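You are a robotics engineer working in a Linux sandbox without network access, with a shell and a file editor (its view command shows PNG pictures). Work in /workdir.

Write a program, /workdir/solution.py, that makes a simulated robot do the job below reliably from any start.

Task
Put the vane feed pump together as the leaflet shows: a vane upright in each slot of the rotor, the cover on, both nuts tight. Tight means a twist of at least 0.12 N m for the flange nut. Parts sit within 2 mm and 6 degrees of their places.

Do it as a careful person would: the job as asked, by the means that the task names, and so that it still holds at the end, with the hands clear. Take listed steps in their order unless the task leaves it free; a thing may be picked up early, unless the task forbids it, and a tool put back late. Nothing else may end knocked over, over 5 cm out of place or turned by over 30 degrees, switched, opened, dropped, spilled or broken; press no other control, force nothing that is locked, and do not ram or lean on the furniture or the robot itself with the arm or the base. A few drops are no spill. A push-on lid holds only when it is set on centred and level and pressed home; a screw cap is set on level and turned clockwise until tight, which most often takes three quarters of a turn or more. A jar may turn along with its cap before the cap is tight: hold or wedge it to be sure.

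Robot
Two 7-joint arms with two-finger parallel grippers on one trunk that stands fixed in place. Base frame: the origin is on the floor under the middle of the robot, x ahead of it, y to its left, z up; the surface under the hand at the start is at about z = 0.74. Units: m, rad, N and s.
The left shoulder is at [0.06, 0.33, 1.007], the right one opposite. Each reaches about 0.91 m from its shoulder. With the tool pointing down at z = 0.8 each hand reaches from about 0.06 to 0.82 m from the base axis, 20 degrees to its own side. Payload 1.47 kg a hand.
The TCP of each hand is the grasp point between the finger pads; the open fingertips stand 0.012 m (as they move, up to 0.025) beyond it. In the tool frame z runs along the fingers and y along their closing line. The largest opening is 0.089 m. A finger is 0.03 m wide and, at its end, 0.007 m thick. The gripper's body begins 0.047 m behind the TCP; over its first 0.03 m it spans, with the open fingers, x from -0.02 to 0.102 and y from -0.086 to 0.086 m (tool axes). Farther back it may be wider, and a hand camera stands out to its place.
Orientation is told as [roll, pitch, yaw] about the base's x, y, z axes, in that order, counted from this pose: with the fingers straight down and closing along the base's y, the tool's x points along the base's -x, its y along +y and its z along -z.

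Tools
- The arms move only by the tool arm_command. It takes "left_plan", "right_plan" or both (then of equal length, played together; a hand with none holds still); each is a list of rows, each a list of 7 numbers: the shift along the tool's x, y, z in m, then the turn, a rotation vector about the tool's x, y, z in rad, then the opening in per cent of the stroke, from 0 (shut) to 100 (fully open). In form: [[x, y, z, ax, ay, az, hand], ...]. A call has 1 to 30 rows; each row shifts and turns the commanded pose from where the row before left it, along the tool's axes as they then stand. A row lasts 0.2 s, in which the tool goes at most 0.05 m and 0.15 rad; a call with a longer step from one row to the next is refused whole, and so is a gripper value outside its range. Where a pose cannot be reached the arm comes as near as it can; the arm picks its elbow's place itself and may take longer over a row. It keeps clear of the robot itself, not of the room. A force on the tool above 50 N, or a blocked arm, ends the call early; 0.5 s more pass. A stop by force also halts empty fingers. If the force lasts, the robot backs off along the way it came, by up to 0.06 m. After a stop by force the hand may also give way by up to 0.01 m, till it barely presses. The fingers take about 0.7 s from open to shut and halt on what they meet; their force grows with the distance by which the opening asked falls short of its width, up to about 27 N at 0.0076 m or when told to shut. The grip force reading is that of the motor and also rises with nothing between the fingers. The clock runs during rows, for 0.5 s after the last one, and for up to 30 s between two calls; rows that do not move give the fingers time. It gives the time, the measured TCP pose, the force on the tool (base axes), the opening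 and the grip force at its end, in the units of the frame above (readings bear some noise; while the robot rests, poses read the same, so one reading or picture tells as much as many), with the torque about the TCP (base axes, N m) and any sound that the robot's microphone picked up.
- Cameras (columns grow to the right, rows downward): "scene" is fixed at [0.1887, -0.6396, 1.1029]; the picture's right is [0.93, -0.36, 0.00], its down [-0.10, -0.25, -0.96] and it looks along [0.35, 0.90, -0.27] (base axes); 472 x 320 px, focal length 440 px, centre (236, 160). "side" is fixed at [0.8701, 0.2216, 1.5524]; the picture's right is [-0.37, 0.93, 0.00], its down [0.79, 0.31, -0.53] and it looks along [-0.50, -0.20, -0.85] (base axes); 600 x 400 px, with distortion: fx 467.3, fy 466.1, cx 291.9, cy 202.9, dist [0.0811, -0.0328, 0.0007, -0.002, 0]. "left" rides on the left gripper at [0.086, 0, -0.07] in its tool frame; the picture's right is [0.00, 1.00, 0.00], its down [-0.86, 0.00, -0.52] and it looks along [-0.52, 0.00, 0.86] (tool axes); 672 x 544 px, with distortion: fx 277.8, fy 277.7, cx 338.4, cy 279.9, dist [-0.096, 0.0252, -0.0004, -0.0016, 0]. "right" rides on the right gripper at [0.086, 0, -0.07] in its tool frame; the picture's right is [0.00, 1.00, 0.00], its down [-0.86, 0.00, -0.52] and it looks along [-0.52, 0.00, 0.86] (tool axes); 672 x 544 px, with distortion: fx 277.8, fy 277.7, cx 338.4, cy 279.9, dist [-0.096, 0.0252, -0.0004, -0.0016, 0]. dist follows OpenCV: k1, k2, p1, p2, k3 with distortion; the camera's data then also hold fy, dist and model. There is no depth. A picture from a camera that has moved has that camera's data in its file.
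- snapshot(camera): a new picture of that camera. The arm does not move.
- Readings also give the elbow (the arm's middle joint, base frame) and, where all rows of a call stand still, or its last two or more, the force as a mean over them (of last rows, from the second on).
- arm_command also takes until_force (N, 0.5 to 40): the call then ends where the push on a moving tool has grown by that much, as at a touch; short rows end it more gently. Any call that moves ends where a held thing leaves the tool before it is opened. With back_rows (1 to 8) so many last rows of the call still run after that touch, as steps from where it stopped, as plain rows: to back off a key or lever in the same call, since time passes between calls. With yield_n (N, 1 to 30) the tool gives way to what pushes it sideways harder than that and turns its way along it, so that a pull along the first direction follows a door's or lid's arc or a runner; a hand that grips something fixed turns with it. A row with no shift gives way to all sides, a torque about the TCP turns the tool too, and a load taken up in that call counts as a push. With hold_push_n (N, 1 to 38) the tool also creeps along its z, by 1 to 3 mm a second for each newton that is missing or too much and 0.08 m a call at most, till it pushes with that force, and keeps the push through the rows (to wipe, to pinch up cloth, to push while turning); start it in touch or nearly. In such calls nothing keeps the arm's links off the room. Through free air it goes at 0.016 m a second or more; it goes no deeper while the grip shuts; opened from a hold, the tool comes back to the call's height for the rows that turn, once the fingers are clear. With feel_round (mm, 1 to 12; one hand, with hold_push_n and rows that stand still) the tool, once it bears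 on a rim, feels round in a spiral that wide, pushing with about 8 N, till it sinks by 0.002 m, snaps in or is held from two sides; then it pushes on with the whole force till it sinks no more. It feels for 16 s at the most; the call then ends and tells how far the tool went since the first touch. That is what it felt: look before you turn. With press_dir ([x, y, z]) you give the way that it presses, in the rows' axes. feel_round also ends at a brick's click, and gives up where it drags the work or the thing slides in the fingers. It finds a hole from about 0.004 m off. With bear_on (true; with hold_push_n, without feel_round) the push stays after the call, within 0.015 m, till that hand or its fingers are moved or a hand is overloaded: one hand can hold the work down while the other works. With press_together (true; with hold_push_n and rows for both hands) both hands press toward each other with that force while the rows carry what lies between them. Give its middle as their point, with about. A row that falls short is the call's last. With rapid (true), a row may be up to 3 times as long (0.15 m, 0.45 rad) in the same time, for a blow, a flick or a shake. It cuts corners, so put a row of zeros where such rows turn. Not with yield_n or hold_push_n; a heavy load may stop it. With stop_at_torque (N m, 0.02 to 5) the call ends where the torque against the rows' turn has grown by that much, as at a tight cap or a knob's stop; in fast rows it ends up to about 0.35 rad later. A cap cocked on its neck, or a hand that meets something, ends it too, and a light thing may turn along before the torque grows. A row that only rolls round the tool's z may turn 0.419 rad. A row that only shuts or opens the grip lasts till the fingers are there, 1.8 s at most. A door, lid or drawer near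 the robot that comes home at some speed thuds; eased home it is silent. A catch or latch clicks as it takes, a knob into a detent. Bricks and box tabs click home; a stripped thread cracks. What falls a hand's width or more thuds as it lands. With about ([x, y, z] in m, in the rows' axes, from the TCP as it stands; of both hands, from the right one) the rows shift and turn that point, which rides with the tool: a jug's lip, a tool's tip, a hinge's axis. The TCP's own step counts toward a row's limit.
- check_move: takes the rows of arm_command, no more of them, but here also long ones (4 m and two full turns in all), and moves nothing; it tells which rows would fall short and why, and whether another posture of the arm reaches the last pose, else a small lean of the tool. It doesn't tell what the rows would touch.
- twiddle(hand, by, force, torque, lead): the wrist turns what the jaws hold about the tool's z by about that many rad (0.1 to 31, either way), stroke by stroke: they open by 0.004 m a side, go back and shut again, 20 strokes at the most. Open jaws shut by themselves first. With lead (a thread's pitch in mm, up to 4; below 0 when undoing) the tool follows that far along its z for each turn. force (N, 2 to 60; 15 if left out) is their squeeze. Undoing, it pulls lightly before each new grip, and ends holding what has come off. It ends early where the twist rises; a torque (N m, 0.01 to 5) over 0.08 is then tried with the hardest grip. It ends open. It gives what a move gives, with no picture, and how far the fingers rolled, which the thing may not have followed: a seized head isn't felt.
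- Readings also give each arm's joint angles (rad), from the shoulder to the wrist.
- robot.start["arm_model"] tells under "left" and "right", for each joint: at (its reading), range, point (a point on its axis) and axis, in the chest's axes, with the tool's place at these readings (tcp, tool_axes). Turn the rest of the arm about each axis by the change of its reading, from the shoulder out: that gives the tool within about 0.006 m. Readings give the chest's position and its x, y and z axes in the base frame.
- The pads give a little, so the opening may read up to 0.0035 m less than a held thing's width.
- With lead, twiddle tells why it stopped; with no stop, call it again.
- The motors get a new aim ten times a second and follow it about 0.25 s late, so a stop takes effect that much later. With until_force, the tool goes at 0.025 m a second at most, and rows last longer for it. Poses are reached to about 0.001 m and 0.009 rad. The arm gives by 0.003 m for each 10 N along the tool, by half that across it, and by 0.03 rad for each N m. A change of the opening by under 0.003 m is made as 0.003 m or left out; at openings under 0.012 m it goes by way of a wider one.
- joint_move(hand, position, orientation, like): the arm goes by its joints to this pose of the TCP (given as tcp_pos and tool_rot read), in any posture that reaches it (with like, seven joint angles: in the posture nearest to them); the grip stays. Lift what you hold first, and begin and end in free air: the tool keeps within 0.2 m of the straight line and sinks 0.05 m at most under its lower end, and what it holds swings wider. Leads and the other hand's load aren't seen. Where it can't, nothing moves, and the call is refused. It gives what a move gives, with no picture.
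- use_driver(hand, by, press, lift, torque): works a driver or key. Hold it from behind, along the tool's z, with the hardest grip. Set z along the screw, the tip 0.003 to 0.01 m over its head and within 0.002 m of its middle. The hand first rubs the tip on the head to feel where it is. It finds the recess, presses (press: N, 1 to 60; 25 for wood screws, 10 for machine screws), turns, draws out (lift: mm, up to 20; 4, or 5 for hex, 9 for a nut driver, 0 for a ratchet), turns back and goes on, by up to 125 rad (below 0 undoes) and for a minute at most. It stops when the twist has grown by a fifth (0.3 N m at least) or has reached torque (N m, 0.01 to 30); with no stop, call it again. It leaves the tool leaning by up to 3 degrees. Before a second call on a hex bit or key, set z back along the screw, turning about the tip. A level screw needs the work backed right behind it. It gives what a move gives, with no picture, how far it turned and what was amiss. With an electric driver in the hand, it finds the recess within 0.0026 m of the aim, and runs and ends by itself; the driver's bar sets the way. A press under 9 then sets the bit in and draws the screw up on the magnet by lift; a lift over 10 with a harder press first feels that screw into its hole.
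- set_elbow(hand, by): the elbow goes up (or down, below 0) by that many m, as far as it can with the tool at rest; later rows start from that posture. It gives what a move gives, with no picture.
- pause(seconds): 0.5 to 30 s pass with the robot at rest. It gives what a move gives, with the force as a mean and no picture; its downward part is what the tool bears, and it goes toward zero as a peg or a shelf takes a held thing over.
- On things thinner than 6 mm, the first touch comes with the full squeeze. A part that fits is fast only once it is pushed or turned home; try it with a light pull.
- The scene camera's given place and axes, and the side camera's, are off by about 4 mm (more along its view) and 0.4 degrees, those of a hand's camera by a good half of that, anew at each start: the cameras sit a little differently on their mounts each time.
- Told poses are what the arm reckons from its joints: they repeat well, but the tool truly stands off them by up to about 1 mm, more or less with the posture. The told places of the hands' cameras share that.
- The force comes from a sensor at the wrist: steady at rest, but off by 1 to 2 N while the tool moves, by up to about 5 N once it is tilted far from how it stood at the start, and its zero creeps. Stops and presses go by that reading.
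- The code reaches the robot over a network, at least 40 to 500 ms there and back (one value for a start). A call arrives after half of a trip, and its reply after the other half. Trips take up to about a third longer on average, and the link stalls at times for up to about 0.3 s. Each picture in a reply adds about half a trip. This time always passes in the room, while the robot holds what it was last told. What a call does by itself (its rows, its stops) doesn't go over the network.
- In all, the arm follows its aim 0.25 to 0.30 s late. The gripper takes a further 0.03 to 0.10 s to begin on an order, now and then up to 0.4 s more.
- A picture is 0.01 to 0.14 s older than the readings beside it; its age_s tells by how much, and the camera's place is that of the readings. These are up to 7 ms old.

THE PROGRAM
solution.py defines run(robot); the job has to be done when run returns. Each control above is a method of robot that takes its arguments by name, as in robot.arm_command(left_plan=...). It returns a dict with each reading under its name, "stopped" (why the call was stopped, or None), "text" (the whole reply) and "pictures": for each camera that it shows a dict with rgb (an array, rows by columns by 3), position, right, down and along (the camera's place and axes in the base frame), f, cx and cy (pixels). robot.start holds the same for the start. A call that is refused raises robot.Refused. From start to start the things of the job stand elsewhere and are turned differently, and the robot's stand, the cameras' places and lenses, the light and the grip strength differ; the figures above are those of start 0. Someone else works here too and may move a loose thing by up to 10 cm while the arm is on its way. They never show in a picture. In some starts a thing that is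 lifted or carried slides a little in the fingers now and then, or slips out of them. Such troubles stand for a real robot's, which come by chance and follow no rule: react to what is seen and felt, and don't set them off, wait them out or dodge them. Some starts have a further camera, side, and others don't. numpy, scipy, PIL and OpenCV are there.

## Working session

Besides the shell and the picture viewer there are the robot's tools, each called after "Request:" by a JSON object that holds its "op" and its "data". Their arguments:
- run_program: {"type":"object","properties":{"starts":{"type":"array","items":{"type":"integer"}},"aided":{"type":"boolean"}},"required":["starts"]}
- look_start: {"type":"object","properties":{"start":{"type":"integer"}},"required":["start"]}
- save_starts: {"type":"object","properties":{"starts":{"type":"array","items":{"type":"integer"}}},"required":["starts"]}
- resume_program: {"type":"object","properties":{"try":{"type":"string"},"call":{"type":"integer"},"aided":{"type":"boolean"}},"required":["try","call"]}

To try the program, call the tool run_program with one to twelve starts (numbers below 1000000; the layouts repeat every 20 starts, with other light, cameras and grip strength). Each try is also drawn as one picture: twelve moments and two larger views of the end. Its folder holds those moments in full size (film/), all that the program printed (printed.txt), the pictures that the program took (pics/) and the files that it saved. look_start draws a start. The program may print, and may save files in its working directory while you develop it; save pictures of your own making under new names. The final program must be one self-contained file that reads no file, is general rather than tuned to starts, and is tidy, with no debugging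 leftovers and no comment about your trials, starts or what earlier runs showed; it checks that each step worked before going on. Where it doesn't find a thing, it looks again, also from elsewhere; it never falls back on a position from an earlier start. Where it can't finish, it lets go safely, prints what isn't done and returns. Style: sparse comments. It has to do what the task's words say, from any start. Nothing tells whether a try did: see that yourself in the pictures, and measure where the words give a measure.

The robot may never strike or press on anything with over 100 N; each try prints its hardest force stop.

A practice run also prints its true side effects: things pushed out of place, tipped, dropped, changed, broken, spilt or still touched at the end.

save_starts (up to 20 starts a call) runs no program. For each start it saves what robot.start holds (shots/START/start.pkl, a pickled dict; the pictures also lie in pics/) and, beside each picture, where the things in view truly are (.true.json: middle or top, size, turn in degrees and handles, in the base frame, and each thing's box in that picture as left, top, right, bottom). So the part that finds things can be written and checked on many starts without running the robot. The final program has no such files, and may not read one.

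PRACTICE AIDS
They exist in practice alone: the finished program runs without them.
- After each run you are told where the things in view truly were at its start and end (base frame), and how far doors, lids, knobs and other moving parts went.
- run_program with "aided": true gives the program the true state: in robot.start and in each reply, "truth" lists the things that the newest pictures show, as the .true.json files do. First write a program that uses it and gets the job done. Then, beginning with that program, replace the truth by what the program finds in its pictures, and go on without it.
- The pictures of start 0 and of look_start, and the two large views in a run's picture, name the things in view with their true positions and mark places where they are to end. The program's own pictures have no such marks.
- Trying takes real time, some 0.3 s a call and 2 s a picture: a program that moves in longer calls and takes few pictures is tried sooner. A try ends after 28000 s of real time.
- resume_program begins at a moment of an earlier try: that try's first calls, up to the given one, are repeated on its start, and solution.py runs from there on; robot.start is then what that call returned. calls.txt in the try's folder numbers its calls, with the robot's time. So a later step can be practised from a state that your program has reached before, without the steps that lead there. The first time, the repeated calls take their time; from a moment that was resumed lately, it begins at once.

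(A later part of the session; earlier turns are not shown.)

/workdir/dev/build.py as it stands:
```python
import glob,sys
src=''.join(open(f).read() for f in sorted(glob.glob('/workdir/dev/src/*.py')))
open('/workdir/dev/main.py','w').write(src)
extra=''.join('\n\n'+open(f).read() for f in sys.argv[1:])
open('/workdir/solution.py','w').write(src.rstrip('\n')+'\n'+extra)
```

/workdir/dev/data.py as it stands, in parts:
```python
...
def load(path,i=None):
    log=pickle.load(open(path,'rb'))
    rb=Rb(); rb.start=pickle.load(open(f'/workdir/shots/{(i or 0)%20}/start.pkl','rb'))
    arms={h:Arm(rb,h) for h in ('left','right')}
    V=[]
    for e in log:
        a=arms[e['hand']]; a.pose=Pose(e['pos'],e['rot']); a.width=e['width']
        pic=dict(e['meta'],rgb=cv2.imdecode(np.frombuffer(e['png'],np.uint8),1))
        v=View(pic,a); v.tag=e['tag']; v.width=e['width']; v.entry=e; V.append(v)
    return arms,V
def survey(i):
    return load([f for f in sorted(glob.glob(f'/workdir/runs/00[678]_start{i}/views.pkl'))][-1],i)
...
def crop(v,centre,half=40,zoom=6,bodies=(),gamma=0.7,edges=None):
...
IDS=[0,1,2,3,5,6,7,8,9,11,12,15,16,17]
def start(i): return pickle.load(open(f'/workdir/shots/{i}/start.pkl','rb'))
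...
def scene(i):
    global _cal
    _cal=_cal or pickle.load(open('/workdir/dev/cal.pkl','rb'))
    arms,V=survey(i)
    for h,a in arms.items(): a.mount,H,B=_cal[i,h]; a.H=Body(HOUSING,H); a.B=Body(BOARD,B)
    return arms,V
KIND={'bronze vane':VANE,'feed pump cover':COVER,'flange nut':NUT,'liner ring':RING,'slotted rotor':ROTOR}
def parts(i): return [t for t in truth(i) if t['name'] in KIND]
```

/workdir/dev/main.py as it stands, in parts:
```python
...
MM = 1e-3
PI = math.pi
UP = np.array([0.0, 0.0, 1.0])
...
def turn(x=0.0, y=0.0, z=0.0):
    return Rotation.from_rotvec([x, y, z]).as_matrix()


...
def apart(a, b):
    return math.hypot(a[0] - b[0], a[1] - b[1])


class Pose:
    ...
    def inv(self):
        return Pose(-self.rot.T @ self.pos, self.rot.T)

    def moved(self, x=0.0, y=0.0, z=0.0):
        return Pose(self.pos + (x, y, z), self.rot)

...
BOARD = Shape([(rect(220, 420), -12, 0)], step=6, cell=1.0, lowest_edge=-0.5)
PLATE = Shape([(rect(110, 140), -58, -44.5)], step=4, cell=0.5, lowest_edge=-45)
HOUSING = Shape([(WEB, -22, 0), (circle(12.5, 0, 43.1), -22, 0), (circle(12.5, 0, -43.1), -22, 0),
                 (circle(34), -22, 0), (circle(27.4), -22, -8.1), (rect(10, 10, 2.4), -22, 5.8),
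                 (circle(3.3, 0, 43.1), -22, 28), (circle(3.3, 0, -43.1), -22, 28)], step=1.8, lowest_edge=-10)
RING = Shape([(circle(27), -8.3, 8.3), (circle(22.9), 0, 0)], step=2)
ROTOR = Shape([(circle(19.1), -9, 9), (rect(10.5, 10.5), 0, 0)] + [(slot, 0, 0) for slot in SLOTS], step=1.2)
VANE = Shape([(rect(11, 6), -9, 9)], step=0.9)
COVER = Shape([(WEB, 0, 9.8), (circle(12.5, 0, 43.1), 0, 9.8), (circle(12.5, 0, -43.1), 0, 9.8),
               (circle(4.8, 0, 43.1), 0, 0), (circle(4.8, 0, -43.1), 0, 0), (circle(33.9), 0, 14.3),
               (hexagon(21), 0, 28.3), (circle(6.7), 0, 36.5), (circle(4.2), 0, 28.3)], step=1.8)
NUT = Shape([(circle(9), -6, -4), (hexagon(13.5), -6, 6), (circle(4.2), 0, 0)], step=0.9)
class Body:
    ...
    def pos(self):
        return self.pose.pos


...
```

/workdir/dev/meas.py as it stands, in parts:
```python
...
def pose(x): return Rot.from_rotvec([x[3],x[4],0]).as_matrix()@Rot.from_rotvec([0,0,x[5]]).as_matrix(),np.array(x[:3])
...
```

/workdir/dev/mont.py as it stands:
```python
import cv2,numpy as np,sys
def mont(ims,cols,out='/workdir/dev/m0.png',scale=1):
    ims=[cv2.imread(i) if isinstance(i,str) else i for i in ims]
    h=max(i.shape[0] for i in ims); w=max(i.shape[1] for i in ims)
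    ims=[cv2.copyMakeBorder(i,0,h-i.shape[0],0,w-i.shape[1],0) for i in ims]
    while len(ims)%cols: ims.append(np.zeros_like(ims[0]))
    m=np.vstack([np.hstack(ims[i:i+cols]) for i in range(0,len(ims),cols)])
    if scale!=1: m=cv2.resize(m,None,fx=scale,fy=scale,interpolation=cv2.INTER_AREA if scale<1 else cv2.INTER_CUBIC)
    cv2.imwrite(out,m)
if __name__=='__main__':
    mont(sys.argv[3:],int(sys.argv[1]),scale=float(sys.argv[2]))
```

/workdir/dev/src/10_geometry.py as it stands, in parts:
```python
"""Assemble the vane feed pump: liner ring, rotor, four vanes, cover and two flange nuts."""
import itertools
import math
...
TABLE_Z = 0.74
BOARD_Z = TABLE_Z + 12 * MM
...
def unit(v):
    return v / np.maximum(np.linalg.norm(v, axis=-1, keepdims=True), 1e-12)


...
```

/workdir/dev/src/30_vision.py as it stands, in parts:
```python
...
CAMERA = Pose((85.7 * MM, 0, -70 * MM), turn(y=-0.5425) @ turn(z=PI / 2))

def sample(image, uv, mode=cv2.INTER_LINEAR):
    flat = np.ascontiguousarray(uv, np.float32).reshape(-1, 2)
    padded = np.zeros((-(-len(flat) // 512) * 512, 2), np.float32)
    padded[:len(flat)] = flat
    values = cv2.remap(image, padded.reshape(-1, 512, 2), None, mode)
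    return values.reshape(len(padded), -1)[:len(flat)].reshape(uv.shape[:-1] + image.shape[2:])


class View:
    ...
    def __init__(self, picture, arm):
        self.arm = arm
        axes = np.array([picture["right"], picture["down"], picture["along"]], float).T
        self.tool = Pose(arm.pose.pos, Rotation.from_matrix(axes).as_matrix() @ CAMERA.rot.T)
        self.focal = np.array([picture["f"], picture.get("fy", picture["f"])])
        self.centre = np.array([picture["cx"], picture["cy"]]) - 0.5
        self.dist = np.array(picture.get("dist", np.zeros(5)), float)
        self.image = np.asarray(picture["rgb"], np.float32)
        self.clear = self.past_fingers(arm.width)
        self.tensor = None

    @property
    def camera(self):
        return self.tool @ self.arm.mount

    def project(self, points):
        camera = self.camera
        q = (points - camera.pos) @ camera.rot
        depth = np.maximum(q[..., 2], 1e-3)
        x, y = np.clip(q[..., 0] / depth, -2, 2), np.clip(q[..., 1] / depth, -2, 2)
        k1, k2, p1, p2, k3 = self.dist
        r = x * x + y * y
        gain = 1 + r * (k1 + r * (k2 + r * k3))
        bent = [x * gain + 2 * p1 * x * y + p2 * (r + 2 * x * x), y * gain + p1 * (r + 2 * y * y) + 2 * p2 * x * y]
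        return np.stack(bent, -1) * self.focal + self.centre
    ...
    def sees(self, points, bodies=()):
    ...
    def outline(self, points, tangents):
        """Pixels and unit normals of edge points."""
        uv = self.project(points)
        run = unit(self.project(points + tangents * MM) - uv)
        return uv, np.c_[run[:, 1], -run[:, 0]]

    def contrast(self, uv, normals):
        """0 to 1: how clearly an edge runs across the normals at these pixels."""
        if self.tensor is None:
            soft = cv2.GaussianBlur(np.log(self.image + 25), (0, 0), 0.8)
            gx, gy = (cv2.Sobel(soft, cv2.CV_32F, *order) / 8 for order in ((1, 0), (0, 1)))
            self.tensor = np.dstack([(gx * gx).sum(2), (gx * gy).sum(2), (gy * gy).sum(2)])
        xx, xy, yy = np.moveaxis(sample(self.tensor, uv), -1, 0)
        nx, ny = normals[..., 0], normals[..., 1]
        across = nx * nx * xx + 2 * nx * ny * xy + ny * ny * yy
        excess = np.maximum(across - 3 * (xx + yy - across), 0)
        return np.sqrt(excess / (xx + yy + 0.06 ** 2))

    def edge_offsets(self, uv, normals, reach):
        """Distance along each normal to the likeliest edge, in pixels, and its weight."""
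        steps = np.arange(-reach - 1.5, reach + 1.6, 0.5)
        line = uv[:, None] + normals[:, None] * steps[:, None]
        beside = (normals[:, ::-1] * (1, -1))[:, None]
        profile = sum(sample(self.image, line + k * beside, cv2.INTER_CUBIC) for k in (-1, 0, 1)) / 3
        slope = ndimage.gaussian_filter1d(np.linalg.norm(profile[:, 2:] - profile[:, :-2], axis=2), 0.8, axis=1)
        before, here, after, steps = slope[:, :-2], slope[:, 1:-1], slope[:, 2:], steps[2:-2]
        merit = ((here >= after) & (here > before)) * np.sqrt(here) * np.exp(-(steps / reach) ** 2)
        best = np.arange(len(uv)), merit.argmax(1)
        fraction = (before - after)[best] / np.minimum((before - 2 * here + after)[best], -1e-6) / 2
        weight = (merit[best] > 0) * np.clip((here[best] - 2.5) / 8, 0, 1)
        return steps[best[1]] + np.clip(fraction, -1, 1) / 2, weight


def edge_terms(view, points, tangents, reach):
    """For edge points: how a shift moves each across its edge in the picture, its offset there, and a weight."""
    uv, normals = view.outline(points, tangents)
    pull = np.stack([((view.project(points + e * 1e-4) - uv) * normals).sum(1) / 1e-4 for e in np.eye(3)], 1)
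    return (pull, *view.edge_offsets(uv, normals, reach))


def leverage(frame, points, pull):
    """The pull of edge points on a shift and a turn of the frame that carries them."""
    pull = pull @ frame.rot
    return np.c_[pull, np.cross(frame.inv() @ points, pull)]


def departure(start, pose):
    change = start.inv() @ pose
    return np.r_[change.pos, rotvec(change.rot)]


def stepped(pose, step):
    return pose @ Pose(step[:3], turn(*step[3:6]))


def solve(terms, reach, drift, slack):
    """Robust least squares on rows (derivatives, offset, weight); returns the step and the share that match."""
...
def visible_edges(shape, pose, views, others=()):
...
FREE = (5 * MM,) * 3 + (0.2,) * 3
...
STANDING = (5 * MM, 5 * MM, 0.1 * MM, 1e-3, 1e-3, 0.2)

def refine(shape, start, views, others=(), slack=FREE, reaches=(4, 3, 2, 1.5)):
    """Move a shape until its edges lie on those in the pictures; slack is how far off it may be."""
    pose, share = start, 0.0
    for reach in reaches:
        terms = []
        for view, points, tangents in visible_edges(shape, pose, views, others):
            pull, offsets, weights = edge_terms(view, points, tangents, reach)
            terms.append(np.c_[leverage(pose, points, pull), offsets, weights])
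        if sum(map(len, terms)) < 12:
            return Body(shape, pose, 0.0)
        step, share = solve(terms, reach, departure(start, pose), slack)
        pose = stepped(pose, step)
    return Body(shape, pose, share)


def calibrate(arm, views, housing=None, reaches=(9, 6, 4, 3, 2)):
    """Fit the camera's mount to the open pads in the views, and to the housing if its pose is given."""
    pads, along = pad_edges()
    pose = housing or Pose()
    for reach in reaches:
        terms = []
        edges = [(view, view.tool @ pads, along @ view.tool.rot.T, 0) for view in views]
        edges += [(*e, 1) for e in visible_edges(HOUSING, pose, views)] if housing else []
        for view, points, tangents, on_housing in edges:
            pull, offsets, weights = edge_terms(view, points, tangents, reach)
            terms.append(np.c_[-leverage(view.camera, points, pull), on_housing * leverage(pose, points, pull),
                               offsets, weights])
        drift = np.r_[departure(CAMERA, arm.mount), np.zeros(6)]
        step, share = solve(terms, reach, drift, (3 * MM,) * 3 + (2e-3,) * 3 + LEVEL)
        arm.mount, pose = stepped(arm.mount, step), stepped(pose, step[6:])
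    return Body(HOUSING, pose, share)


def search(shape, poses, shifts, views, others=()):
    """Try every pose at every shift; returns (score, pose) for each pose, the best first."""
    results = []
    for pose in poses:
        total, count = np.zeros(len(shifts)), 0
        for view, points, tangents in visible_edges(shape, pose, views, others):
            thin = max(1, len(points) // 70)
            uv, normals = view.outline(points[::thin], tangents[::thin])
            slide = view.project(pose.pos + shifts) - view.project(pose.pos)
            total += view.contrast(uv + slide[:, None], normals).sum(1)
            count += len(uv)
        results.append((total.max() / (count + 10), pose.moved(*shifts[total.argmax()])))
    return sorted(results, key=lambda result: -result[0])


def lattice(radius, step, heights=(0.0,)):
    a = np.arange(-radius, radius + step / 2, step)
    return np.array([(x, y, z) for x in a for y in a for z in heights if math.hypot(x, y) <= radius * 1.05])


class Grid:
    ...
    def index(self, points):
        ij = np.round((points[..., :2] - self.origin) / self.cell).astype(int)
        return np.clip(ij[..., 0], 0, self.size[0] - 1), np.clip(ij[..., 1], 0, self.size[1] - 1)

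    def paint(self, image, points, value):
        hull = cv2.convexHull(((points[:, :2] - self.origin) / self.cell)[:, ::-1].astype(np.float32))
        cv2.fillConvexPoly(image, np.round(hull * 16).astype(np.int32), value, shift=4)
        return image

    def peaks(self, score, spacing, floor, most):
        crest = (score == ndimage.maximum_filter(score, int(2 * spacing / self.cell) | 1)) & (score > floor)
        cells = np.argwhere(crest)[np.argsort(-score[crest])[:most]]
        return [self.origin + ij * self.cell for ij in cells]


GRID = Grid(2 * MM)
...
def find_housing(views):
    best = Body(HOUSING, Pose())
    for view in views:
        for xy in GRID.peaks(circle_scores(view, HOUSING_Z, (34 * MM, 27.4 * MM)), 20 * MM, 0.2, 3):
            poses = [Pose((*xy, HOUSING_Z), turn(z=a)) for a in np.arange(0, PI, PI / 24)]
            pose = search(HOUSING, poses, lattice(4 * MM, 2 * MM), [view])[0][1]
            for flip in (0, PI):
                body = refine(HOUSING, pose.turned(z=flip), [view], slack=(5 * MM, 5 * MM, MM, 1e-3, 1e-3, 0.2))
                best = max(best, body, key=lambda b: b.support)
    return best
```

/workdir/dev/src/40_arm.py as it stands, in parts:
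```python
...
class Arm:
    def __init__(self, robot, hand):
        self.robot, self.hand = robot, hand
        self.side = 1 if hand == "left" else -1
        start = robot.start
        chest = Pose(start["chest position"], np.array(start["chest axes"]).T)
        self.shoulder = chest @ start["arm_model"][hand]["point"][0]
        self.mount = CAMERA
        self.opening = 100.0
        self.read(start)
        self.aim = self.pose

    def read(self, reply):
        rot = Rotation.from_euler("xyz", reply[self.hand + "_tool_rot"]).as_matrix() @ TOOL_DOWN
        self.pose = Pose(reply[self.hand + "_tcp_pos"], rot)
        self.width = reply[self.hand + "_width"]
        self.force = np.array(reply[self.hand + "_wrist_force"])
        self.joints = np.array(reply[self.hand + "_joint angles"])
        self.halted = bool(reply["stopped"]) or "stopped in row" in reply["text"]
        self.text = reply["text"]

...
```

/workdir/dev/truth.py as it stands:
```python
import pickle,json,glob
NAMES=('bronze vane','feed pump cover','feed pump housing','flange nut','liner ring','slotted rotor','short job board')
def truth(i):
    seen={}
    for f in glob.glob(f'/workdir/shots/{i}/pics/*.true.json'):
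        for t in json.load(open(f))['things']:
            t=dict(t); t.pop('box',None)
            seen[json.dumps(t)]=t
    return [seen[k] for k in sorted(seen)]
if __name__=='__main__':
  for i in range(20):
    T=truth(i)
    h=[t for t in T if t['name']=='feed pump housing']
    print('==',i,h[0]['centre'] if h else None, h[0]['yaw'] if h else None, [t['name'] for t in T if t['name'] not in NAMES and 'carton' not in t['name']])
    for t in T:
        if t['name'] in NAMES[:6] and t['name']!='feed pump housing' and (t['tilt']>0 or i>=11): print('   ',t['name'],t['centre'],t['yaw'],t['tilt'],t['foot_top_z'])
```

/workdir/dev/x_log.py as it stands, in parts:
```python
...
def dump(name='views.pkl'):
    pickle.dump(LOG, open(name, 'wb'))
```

View /workdir/dev/m0.png

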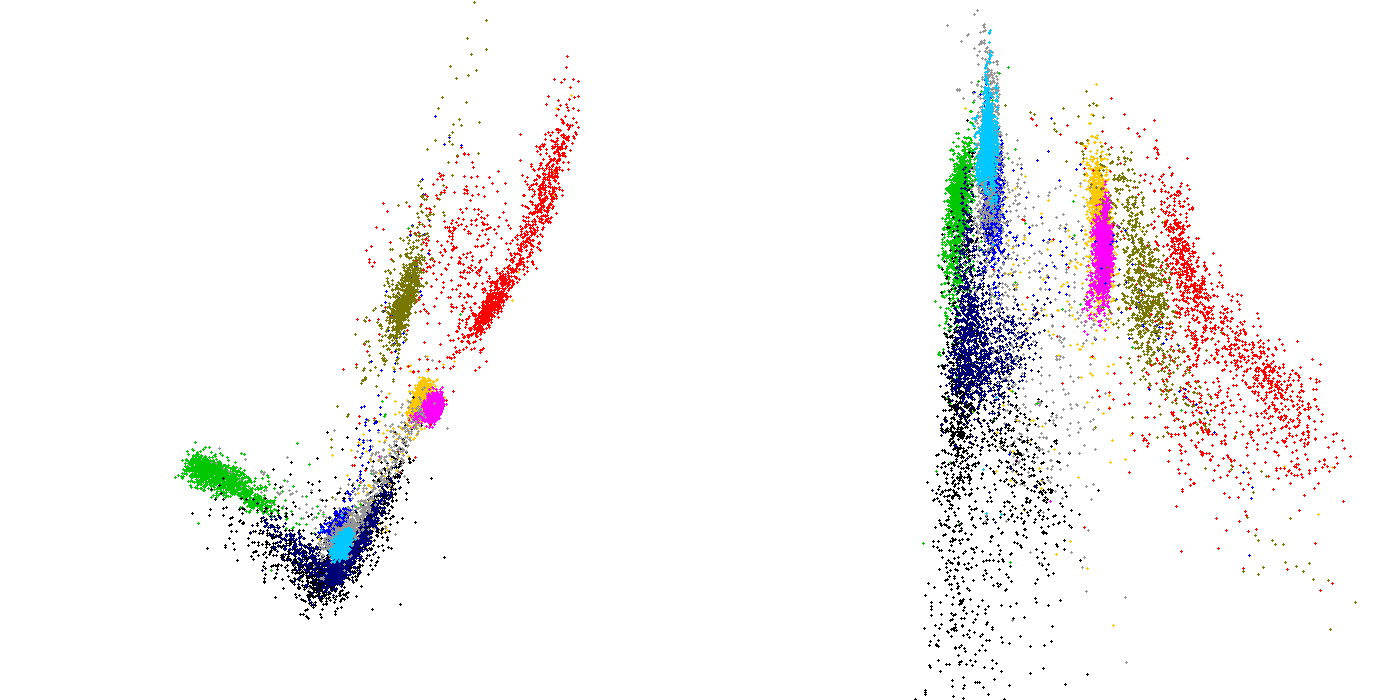

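```bash
cd /workdir/dev; python3 - <<'E'
s=open('src/30_vision.py').read()
s=s.replace('''    def edge_offsets(self, uv, normals, reach):''','''    @functools.cached_property
    def hues(self):
        """Red over green, green over blue, and brightness, all as logarithms."""
        r, g, b = np.moveaxis(np.log(cv2.GaussianBlur(self.image, (0, 0), 0.8) + 6), -1, 0)
        return np.dstack([r - g, g - b, (r + g + b) / 3])

    @functools.cached_property
    def colours(self):
        """0 to 1 for each pixel: BRONZE, STEEL, DARK and MAT, judged against the board's wood."""
        red, yellow, light = np.moveaxis(self.hues - self.arm.wood, -1, 0)
        bronze = ramp(red + yellow, 0.1, 0.25)
        mat = ramp(yellow - red, 0.02, 0.14) * ramp(-yellow, 0.02, 0.08)
        dark = ramp(-light, 0.25, 0.6) * ramp(-yellow, 0.05, 0.2) * (1 - mat * ramp(light, -1.2, -0.8))
        steel = np.maximum(ramp(-yellow, 0.12, 0.24) * (1 - mat), dark)
        return np.dstack([bronze, steel, dark, mat]).astype(np.float32)

    def edge_offsets(self, uv, normals, reach):''')
s=s.replace('''        if self.tensor is None:
            soft = cv2.GaussianBlur(np.log(self.image + 25), (0, 0), 0.8)
            gx, gy = (cv2.Sobel(soft, cv2.CV_32F, *order) / 8 for order in ((1, 0), (0, 1)))
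            self.tensor = np.dstack([(gx * gx).sum(2), (gx * gy).sum(2), (gy * gy).sum(2)])
''','').replace("        self.tensor = None\n","")
s=s.replace('''    def contrast(self, uv, normals):''','''    @functools.cached_property
    def tensor(self):
        soft = cv2.GaussianBlur(np.log(self.image + 25), (0, 0), 0.8)
        gx, gy = (cv2.Sobel(soft, cv2.CV_32F, *order) / 8 for order in ((1, 0), (0, 1)))
        return np.dstack([(gx * gx).sum(2), (gx * gy).sum(2), (gy * gy).sum(2)])

    def contrast(self, uv, normals):''')
s=s.replace('''

def sample(''','''BRONZE, STEEL, DARK, MAT = range(4)


def ramp(x, low, high):
    return np.clip((x - low) / (high - low), 0, 1)


def sample(''',1)
open('src/30_vision.py','w').write(s)
s=open('src/10_geometry.py').read()
s=s.replace("import itertools","import functools\nimport itertools")
open('src/10_geometry.py','w').write(s)
s=open('data.py').read()
s=s.replace("a.B=Body(BOARD,B)\n","a.B=Body(BOARD,B); a.wood=wood_colour([v for v in V if v.arm is a and v.tag[:3] in('sur','hou')],a.B,[a.H,Body(PLATE,H)])\n")
open('data.py','w').write(s)
E
cat > src/35_find.py <<'E'
def wood_colour(views, board, others):
    points = board.pose @ (lattice(0.1, 0.01) * (1, 2, 1))
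    return np.median(np.vstack([sample(v.hues, v.project(points[v.sees(points, others)])) for v in views]), axis=0)


def colour_map(views, heights, others):
    """The colours at these heights over the grid, averaged over the views that see each cell."""
    points = GRID.points(heights)
    total, count = np.zeros(GRID.size + (4,), np.float32), np.zeros(GRID.size, np.float32)
    for view in views:
        clear = view.clear.copy()
        for slab in (body.pose @ slab for body in others for slab in body.shape.slabs):
            hull = cv2.convexHull(view.project(slab).astype(np.float32))
            cv2.fillConvexPoly(clear, np.round(hull).astype(np.int32), 0)
        uv = view.project(points)
        rays = view.camera.pos - points
        weight = sample(cv2.erode(clear, np.ones((5, 5), np.uint8)), uv, cv2.INTER_NEAREST) * unit(rays)[..., 2] ** 6
        total += sample(view.colours, uv) * weight[..., None]
        count += weight
    return total / (count[..., None] + 0.01), count


E
python3 build.py; cat > t_map.py <<'E'
from data import *
ims=[]
for i in (0,9,12,17):
    arms,V=scene(i); a=arms['left']
    vs=[v for v in V if v.tag[:3] in('sur','hou')]
    floor=GRID.paint(np.full(GRID.size,TABLE_Z,np.float32),a.B.pose@BOARD.corners,BOARD_Z)
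    t=time.time(); m,c=colour_map(vs,floor+0.007,[a.H,Body(PLATE,a.H.pose)]); print(time.time()-t)
    im=np.dstack([m[...,1]*(1-.6*m[...,2]),m[...,3]*.5+m[...,1]*(1-m[...,2]),m[...,0]+m[...,1]*(1-m[...,2])])
    ims.append((np.clip(im,0,1)*255).astype('uint8')[20:330,60:500])
mont(ims,2,scale=1.8)
E
python3 t_map.py
```

```text
0.31299662590026855
0.22388744354248047
0.21886706352233887
0.21692299842834473
```

View /workdir/dev/m0.png

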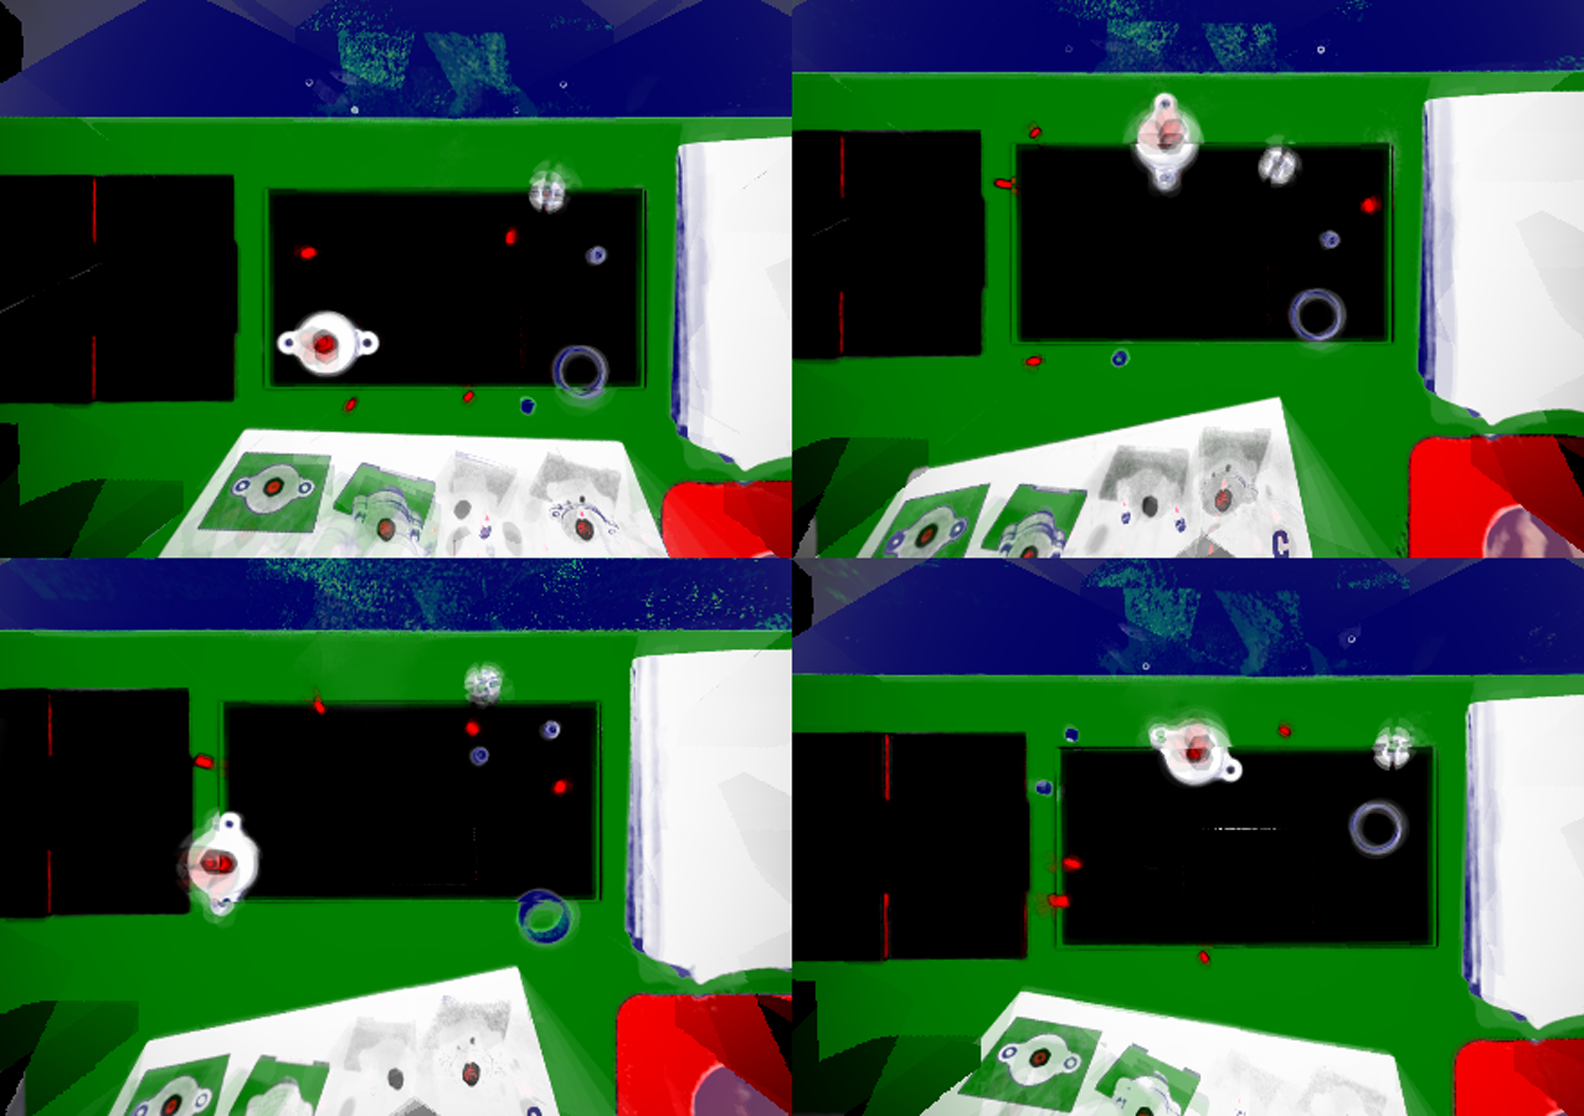

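```bash
cd /workdir/dev; python3 - <<'E'
s=open('src/30_vision.py').read()
a=s.index("def refine("); b=s.index("def calibrate(")
s=s[:a]+'''def refine(shape, start, views, others=(), slack=FREE, reaches=(4, 3, 2, 1.5), axes=np.eye(3)):
    """Move a shape until its edges lie on those in the pictures; slack is how far off it may be along the axes."""
    frame = origin = Pose(start.pos, axes)
    within, share = origin.inv() @ start, 0.0
    for reach in reaches:
        terms = []
        for view, points, tangents in visible_edges(shape, frame @ within, views, others):
            pull, offsets, weights = edge_terms(view, points, tangents, reach)
            terms.append(np.c_[leverage(frame, points, pull), offsets, weights])
        if sum(map(len, terms)) < 12:
            return Body(shape, start, 0.0)
        step, share = solve(terms, reach, departure(origin, frame), slack)
        frame = stepped(frame, step)
    return Body(shape, frame @ within, share)


'''+s[b:]
s=s.replace("self.tool = Pose(arm.pose.pos, Rotation","self.told = Pose(arm.pose.pos - arm.bias, Rotation")
s=s.replace('''    @property
    def camera(self):''','''    @property
    def tool(self):
        return self.told.moved(*self.arm.bias)

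    @property
    def camera(self):''')
open('src/30_vision.py','w').write(s)
s=open('src/40_arm.py').read()
s=s.replace("        self.mount = CAMERA\n","        self.mount, self.bias, self.wood = CAMERA, np.zeros(3), np.zeros(3)\n")
s=s.replace('''Pose(reply[self.hand + "_tcp_pos"], rot)''','''Pose(reply[self.hand + "_tcp_pos"] + self.bias, rot)''')
open('src/40_arm.py','w').write(s)
s=open('data.py').read()
s=s.replace("    return arms,V\nKIND","""    h=[t for t in truth(i) if t['name']=='feed pump housing']
    W=np.r_[(np.round((a.H.pos[:2]-[.045,.025])/.05)*.05+[.045,.025]),.81]
    for a in arms.values():
        a.bias=W-a.H.pos; a.H.pose=a.H.pose.moved(*a.bias); a.B.pose=a.B.pose.moved(*a.bias)
    return arms,V
KIND""")
open('data.py','w').write(s)
E
cat >> src/35_find.py <<'E'
def blob_scores(colours, shape):
    """How much more of the part's colour there is on its footprint than round it."""
    channels, inner, outer = {COVER: ([STEEL, BRONZE], 0, 32), RING: ([STEEL], 22, 27), ROTOR: ([STEEL], 0, 18),
                              NUT: ([STEEL], 0, 7.5), VANE: ([BRONZE], 0, 4.5)}[shape]
    r = np.linalg.norm(np.indices((51, 51)) - 25, axis=0) * GRID.cell / MM
    on, off = (r >= inner) & (r <= outer), (r < inner - 8) | ((r > outer + 7) & (r < outer + 13))
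    return cv2.filter2D(colours[..., channels].sum(2), -1, on / on.sum() - off / off.sum())


def spins(period, step):
    return [turn(z=a) for a in np.radians(np.arange(0, period, step))]


def attitudes(shape):
    """The ways that a part can rest on a flat top."""
    if shape is VANE:
        return [spin @ lie for lie in (np.eye(3), turn(x=PI / 2), turn(y=PI / 2)) for spin in spins(180, 15)]
    if shape is NUT:
        return (spins(60, 15) + [spin @ turn(x=PI) for spin in spins(60, 15)]
                + [spin @ turn(x=1.73) for spin in spins(360, 15)])
    return {RING: spins(1, 1), ROTOR: spins(90, 10), COVER: spins(180, 10)}[shape]


def resting(shape, rot, xy, floor):
    return Pose((*xy, floor - (shape.corners @ rot[2]).min()), rot)


def resting_poses(shape, xy, board):
    """Poses with their slack: flat on the board or the table, or leaning over the board's edge."""
    local = (board.inv() @ (*xy, 0))[:2]
    beyond = np.abs(local) - BOARD.corners.max(0)[:2]
    floors = [z for z, able in ((BOARD_Z, beyond.max() < 8 * MM), (TABLE_Z, beyond.max() > -3 * MM)) if able]
    poses = [(resting(shape, rot, xy, z), STANDING) for rot in attitudes(shape) for z in floors]
    if shape.radius > 15 * MM and -8 * MM < beyond.max() < shape.radius:
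        for k in np.flatnonzero(beyond > -8 * MM):
            hinge = np.cross(UP, board.rot[:, k] * np.sign(local[k]))
            poses += [(resting(shape, turn(*hinge * lean) @ rot, xy, TABLE_Z), FREE)
                      for rot in attitudes(shape) for lean in (0.22, 0.37, 0.52)]
    return poses


def best_views(views, point, others, most):
    seeing = [v for v in views if v.sees(point + lattice(8 * MM, 8 * MM), others).mean() > 0.7]
    return sorted(seeing, key=lambda v: np.linalg.norm(v.camera.pos - point))[:most]


def fit_part(shape, xy, views, others, board):
    views = best_views(views, np.array([*xy, BOARD_Z + 5 * MM]), others, 4)
    if not views:
        return Body(shape, Pose())
    big = shape.radius > 15 * MM
    shifts = lattice(9 * MM, 1.5 * MM) if big else lattice(5 * MM, MM)
    tried = [(*search(shape, pose, shifts, views, others), slack) for pose, slack in resting_poses(shape, xy, board)]
    tried.sort(key=lambda t: -t[0])
    fits = [refine(shape, pose, views, others, slack, (3, 2, 2, 1.5)) for _, pose, slack in tried[:5]]
    return max(fits, key=lambda body: body.support)


E
python3 - <<'E'
s=open('/workdir/dev/src/30_vision.py').read()
a=s.index("def search("); b=s.index("def lattice(")
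s=s[:a]+'''def search(shape, pose, shifts, views, others=()):
    """The shift of the pose at which the shape's edges show most clearly: (score, pose)."""
    total, count = np.zeros(len(shifts)), 0
    for view, points, tangents in visible_edges(shape, pose, views, others):
        thin = max(1, len(points) // 60)
        uv, normals = view.outline(points[::thin], tangents[::thin])
        slide = view.project(pose.pos + shifts) - view.project(pose.pos)
        total += view.contrast(uv + slide[:, None], normals).sum(1)
        count += len(uv)
    return total.max() / (count + 10), pose.moved(*shifts[total.argmax()])


'''+s[b:]
s=s.replace('''            pose = search(HOUSING, poses, lattice(4 * MM, 2 * MM), [view])[0][1]
''','''            pose = max((search(HOUSING, p, lattice(4 * MM, 2 * MM), [view]) for p in poses), key=lambda t: t[0])[1]
''')
open('/workdir/dev/src/30_vision.py','w').write(s)
E
python3 build.py; cat > t_find.py <<'E'
from data import *
import sys
res={}
for i in [int(a) for a in sys.argv[1:]] or IDS:
    arms,V=scene(i); a=arms['left']; t0=time.time()
    vs=[v for v in V if v.tag[:3] in('sur','hou')]
    floor=GRID.paint(np.full(GRID.size,TABLE_Z,np.float32),a.B.pose@BOARD.corners,BOARD_Z)
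    others=[a.H,Body(PLATE,a.H.pose)]; T=parts(i); out=[]
    for shape,n,nm in ((COVER,1,'cover'),(RING,1,'ring'),(ROTOR,1,'rotor'),(NUT,2,'nut'),(VANE,4,'vane')):
        m,c=colour_map(vs,floor+0.007,others); sc=blob_scores(m,shape)
        pk=GRID.peaks(sc,12*MM,0.2,n+2); found=[]
        for xy in pk:
            b=fit_part(shape,xy,vs,others,a.B.pose)
            t=min((t for t in T if KIND[t['name']] is shape),key=lambda t:apart(t['centre'],xy))
            s=sc[GRID.index(xy)]
            if apart(t['centre'],xy)<0.015:
                c=b.pose@np.array([0,0,.0183 if shape is COVER else 0]); e=(c-t['centre'])*1000
                tilt=math.degrees(b.pose.tilt)
                per={VANE:180,NUT:60,ROTOR:90,COVER:180,RING:1e-3}[shape]
                yaw=(math.degrees(math.atan2(b.pose.rot[1,0],b.pose.rot[0,0]))-t['yaw']+(90 if shape is COVER else 0)+per/2)%per-per/2
                bad=abs(e).max()>1.5 or abs(tilt-t['tilt'])>4 or (abs(yaw)>4 and shape is not NUT and t['tilt']<45)
                out.append(f"{nm} {s:.2f}/{b.support:.2f}"+(f" !!{e.round(1)} t{tilt:.0f}/{t['tilt']} y{yaw:.0f}" if bad else f" y{yaw:.0f}" if shape is NUT else '')); found.append(b)
            else: out.append(f"({nm}? {s:.2f}/{b.support:.2f} {(xy*1000).round()})")
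        if len(found)<n: out.append('MISSING '+nm)
        others+=found
    res[i]=[(KN,b.pose) for b in others[2:] for KN,S in KIND.items() if S is b.shape]
    print(i,round(time.time()-t0,1),'; '.join(out),flush=True)
if not sys.argv[1:]: pickle.dump(res,open('found.pkl','wb'))
E
python3 t_find.py
```

```text
0 7.0 cover 0.69/0.84; (cover? 0.42/0.22 [756. 340.]); (cover? 0.42/0.17 [378. 350.]); ring 0.66/0.80; (ring? 0.31/0.20 [ 698. -148.]); (ring? 0.29/0.18 [374. 348.]); rotor 0.64/0.78; (rotor? 0.52/0.22 [ 680. -146.]); (rotor? 0.49/0.24 [696. 248.]); nut 0.94/0.74 y-6; nut 0.93/0.73 y29; (nut? 0.53/0.32 [ 678. -156.]); (nut? 0.51/0.34 [ 702. -174.]); vane 0.94/0.85; vane 0.85/0.84; vane 0.68/0.75; (vane? 0.63/0.23 [ 730. -126.]); vane 0.62/0.86; (vane? 0.57/0.54 [734. 524.])
1 6.9 (cover? 0.47/0.21 [706. 238.]); cover 0.44/0.82; (cover? 0.42/0.22 [328. 250.]); ring 0.82/0.80; (ring? 0.37/0.25 [ 776. -244.]); (ring? 0.31/0.23 [ 752. -276.]); rotor 0.73/0.83; (rotor? 0.59/0.24 [ 718. -268.]); (rotor? 0.49/0.19 [ 714. -232.]); nut 0.95/0.59 !![-0.5 -0.8  0.2] t99/95 y3; nut 0.92/0.79 y30; (nut? 0.53/0.41 [656. 128.]); (nut? 0.50/0.34 [ 740. -292.]); vane 0.97/0.92; vane 0.93/0.83; vane 0.91/0.84; vane 0.89/0.88; (vane? 0.52/0.50 [688. 448.]); (vane? 0.51/0.49 [682. 422.])
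2 6.7 cover 0.48/0.75; (cover? 0.45/0.18 [706. 238.]); (cover? 0.43/0.16 [328. 250.]); ring 0.63/0.79; (ring? 0.37/0.20 [ 760. -226.]); (ring? 0.31/0.17 [ 734. -258.]); rotor 0.76/0.83; (rotor? 0.60/0.18 [ 704. -252.]); (rotor? 0.49/0.17 [ 700. -206.]); nut 0.88/0.72 y-29; nut 0.83/0.76 y24; (nut? 0.53/0.26 [ 724. -274.]); (nut? 0.52/0.45 [660. 148.]); vane 0.85/0.80; vane 0.78/0.95; vane 0.69/0.74; vane 0.65/0.88; (vane? 0.53/0.44 [686. 418.]); (vane? 0.50/0.52 [690. 444.])
3 7.7 cover 0.56/0.79; (cover? 0.49/0.19 [708. 186.]); (cover? 0.47/0.21 [336.  16.]); ring 0.70/0.80; (ring? 0.29/0.21 [326. 198.]); (ring? 0.28/0.19 [786. 268.]); rotor 0.78/0.78; (rotor? 0.58/0.26 [ 684. -350.]); (rotor? 0.51/0.23 [680.  44.]); nut 0.95/0.81 y30; nut 0.94/0.77 y29; (nut? 0.54/0.39 [670.  52.]); (nut? 0.50/0.32 [308. 180.]); vane 0.97/0.89; vane 0.90/0.82; vane 0.87/0.81; vane 0.63/0.72 !![ 0.1 -0.2 -0.1] t0/0 y-5; (vane? 0.52/0.38 [684. 366.]); (vane? 0.49/0.50 [688. 392.])
5 7.1 cover 0.60/0.77; (cover? 0.47/0.19 [758. 188.]); (cover? 0.43/0.17 [378. 200.]); ring 0.72/0.78; (ring? 0.40/0.17 [ 778. -280.]); (ring? 0.29/0.17 [ 748. -308.]); rotor 0.85/0.88; (rotor? 0.58/0.19 [ 714. -294.]); (rotor? 0.47/0.14 [ 722. -240.]); nut 0.90/0.64 y30; nut 0.81/0.69 y29; (nut? 0.50/0.37 [764. 102.]); (nut? 0.50/0.41 [ 704. -300.]); vane 0.93/0.79; vane 0.91/0.85; vane 0.78/0.76 !![ 0.4  0.3 -0. ] t0/0 y-14; (vane? 0.56/0.44 [740. 398.]); vane 0.52/0.82; (vane? 0.51/0.29 [ 776. -280.])
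6 7.3 cover 0.55/0.78; (cover? 0.46/0.16 [808. 336.]); (cover? 0.43/0.20 [774. 158.]); ring 0.63/0.78; (ring? 0.34/0.23 [ 786. -216.]); (ring? 0.31/0.19 [ 828. -228.]); rotor 0.69/0.36 !![-3.   1.3 -6. ] t0/20 y3; (rotor? 0.50/0.19 [762. 168.]); (rotor? 0.49/0.31 [ 772. -222.]); nut 0.91/0.73 y27; nut 0.91/0.72 y-30; (nut? 0.56/0.40 [754. 178.]); (nut? 0.53/0.46 [ 766. -232.]); vane 0.89/0.75; vane 0.78/0.76 !![ 0.   0.2 -0.1] t0/0 y-7; vane 0.78/0.69; vane 0.67/0.80; (vane? 0.54/0.38 [790. 536.]); (vane? 0.45/0.30 [786. 320.])
7 6.0 cover 0.58/0.82; (cover? 0.46/0.24 [758. 238.]); (cover? 0.43/0.20 [378. 250.]); ring 0.64/0.66; (ring? 0.30/0.20 [ 702. -268.]); (ring? 0.29/0.20 [374. 248.]); rotor 0.66/0.40 !![-1.9 -0.4 -6. ] t0/21 y0; (rotor? 0.50/0.25 [ 686. -270.]); (rotor? 0.49/0.23 [672. 124.]); nut 0.91/0.70 y-30; nut 0.90/0.74 y30; (nut? 0.55/0.41 [ 686. -278.]); (nut? 0.54/0.35 [662. 130.]); vane 0.95/0.83; vane 0.91/0.76; vane 0.91/0.72; vane 0.73/0.80; (vane? 0.49/0.44 [744. 448.]); (vane? 0.49/0.42 [740. 430.])
8 7.1 cover 0.60/0.72; (cover? 0.44/0.23 [806. 238.]); (cover? 0.43/0.20 [428. 250.]); ring 0.61/0.78; (ring? 0.33/0.25 [ 898. -298.]); (ring? 0.30/0.23 [ 866. -242.]); rotor 0.80/0.86; (rotor? 0.57/0.25 [ 814. -268.]); (rotor? 0.49/0.28 [748. 122.]); nut 0.90/0.78 y-29; nut 0.87/0.76 y-30; (nut? 0.55/0.42 [738. 128.]); (nut? 0.49/0.34 [408. 230.]); vane 0.94/0.81; vane 0.93/0.83; vane 0.87/0.84; vane 0.62/0.84; (vane? 0.53/0.57 [792. 448.]); (vane? 0.53/0.43 [788. 432.])
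9 6.6 cover 0.57/0.77; (cover? 0.48/0.18 [706. 288.]); (cover? 0.45/0.22 [660.  88.]); ring 0.73/0.75; (ring? 0.30/0.21 [662.  90.]); (ring? 0.28/0.19 [324. 298.]); rotor 0.72/0.75; (rotor? 0.53/0.24 [650.  98.]); (rotor? 0.52/0.21 [ 726. -282.]); nut 0.92/0.73 y28; nut 0.91/0.78 y-29; (nut? 0.57/0.35 [638. 106.]); (nut? 0.50/0.00 [ 262. -524.]); vane 0.92/0.80; vane 0.76/0.76; vane 0.66/0.76; vane 0.61/0.83 !![ 0.2 -0.2 -0. ] t0/0 y-7; (vane? 0.53/0.49 [688. 496.]); (vane? 0.52/0.50 [684. 478.])
11 6.5 cover 0.67/0.84; (cover? 0.47/0.19 [656. 336.]); (cover? 0.44/0.22 [622. 184.]); ring 0.76/0.80; (ring? 0.31/0.26 [ 728. -174.]); (ring? 0.30/0.22 [620. 186.]); rotor 0.80/0.84; (rotor? 0.55/0.22 [ 672. -194.]); (rotor? 0.49/0.24 [608. 194.]); nut 0.91/0.66 y28; nut 0.91/0.77 y-29; (nut? 0.56/0.37 [598. 200.]); (nut? 0.50/0.00 [ 212. -480.]); vane 0.88/0.82; vane 0.84/0.80; vane 0.67/0.76; vane 0.54/0.81; (vane? 0.50/0.32 [638. 538.]); (vane? 0.45/0.35 [638. 316.])
12 7.2 (cover? 0.61/0.17 [588. 174.]); (cover? 0.48/0.26 [706. 286.]); (cover? 0.44/0.23 [674. 124.]); MISSING cover; ring 0.83/0.79; (ring? 0.31/0.26 [ 528. -190.]); (ring? 0.29/0.26 [674. 126.]); rotor 0.71/0.40 !![-2.3 -0.6 -6. ] t0/22 y-3; (rotor? 0.62/0.31 [ 494. -180.]); (rotor? 0.58/0.19 [ 740. -254.]); nut 0.96/0.74 y30; nut 0.94/0.73 y-30; (nut? 0.55/0.44 [652. 138.]); (nut? 0.54/0.39 [ 480. -174.]); vane 0.95/0.85; vane 0.93/0.83; vane 0.88/0.76; vane 0.77/0.84; (vane? 0.60/0.44 [ 530. -182.]); (vane? 0.54/0.39 [680. 454.])
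15 6.3 cover 0.68/0.84; (cover? 0.46/0.14 [658. 238.]); (cover? 0.42/0.15 [278. 250.]); ring 0.56/0.82; (ring? 0.35/0.19 [ 704. -242.]); (ring? 0.29/0.17 [ 676. -272.]); rotor 0.80/0.91; (rotor? 0.58/0.20 [ 642. -262.]); (rotor? 0.47/0.15 [ 644. -216.]); nut 0.93/0.75 y30; nut 0.89/0.74 y-27; (nut? 0.53/0.43 [648. 138.]); (nut? 0.52/0.36 [ 706. -212.]); vane 0.89/0.84; vane 0.64/0.75; vane 0.54/0.76; (vane? 0.53/0.37 [644. 454.]); (vane? 0.49/0.34 [640. 436.]); (vane? 0.48/0.23 [ 704. -246.]); MISSING vane
16 6.6 (cover? 0.47/0.20 [ 898. -108.]); (cover? 0.46/0.19 [806. 236.]); cover 0.46/0.79; ring 0.80/0.78; (ring? 0.32/0.23 [ 866. -226.]); (ring? 0.29/0.23 [ 898. -282.]); rotor 0.84/0.72; (rotor? 0.56/0.22 [ 808. -252.]); (rotor? 0.46/0.18 [ 804. -204.]); nut 0.89/0.69 y29; nut 0.88/0.67 y27; (nut? 0.51/0.42 [772. 148.]); (nut? 0.49/0.33 [408. 230.]); vane 0.98/0.77; vane 0.97/0.85; vane 0.87/0.90; vane 0.75/0.80; (vane? 0.62/0.39 [782. 414.]); (vane? 0.48/0.28 [ 870. -232.])
17 6.8 cover 0.59/0.72; (cover? 0.47/0.18 [754. 336.]); (cover? 0.42/0.14 [376. 348.]); ring 0.73/0.65; (ring? 0.37/0.18 [ 746. -156.]); (ring? 0.31/0.19 [ 718. -182.]); rotor 0.70/0.48 !![ 1.9  0.  -3.6] t13/0 y1; (rotor? 0.56/0.25 [ 686. -166.]); (rotor? 0.45/0.21 [364. 336.]); nut 0.92/0.56 !![-0.   0.2  0.2] t99/92 y2; nut 0.89/0.67 y28; (nut? 0.54/0.32 [ 726. -214.]); (nut? 0.50/0.34 [748. 232.]); vane 0.89/0.55; vane 0.85/0.65 !![0.  0.6 0. ] t0/0 y-6; vane 0.70/0.70; vane 0.68/0.80; (vane? 0.57/0.63 [730. 520.]); (vane? 0.42/0.27 [732. 322.])
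```

```bash
cd /workdir/dev; cat > t_dbg.py <<'E'
from data import *
ims=[]
for i in (6,7,12,17):
    arms,V=scene(i); a=arms['left']
    vs=[v for v in V if v.tag[:3] in('sur','hou')]
    floor=GRID.paint(np.full(GRID.size,TABLE_Z,np.float32),a.B.pose@BOARD.corners,BOARD_Z)
    others=[a.H,Body(PLATE,a.H.pose)]
    t=[t for t in parts(i) if 'rotor' in t['name']][0]
    m,c=colour_map(vs,floor+0.007,others); sc=blob_scores(m,ROTOR)
    xy=min(GRID.peaks(sc,12*MM,0.2,5),key=lambda p:apart(p,t['centre'])); print(i,xy,t['centre'],t['tilt'],t['yaw'])
    views=best_views(vs,np.array([*xy,BOARD_Z+5*MM]),others,4)
    tried=[(*search(ROTOR,p,lattice(9*MM,1.5*MM),views,others),sl) for p,sl in resting_poses(ROTOR,xy,a.B.pose)]
    tried.sort(key=lambda t:-t[0])
    print([(round(float(s),2),round(math.degrees(p.tilt)),(p.pos*1000).round().tolist()) for s,p,_ in tried[:4]],len(tried))
    b=fit_part(ROTOR,xy,vs,others,a.B.pose)
    ims+=[crop(v,b.pos,40,4,[b]) for v in views]+[np.zeros((320,320,3),np.uint8)]*(4-len(views))
mont(ims,4)
E
python3 t_dbg.py
```

```text
6 [0.43 0.04] [0.432, 0.04, 0.755] 20 -125.0
[(0.38, 0, [429.0, 41.0, 749.0]), (0.33, 0, [428.0, 41.0, 749.0]), (0.31, 0, [431.0, 43.0, 749.0]), (0.28, 0, [431.0, 41.0, 749.0])] 9
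7 [0.38 0.05] [0.382, 0.045, 0.755] 21 166.0
[(0.37, 0, [381.0, 44.0, 749.0]), (0.37, 0, [381.0, 43.0, 749.0]), (0.32, 0, [381.0, 43.0, 749.0]), (0.31, 0, [381.0, 44.0, 749.0])] 9
12 [0.33 0.11] [0.334, 0.107, 0.755] 22 -163.0
[(0.38, 0, [332.0, 105.0, 749.0]), (0.37, 0, [331.0, 106.0, 749.0]), (0.32, 0, [332.0, 105.0, 749.0]), (0.32, 0, [331.0, 105.0, 749.0])] 9
17 [0.4  0.24] [0.402, 0.234, 0.761] 0 95.0
[(0.55, 0, [402.0, 233.0, 761.0]), (0.54, 0, [403.0, 233.0, 761.0]), (0.5, 21, [404.0, 234.0, 755.0]), (0.49, 21, [404.0, 234.0, 755.0])] 45
```

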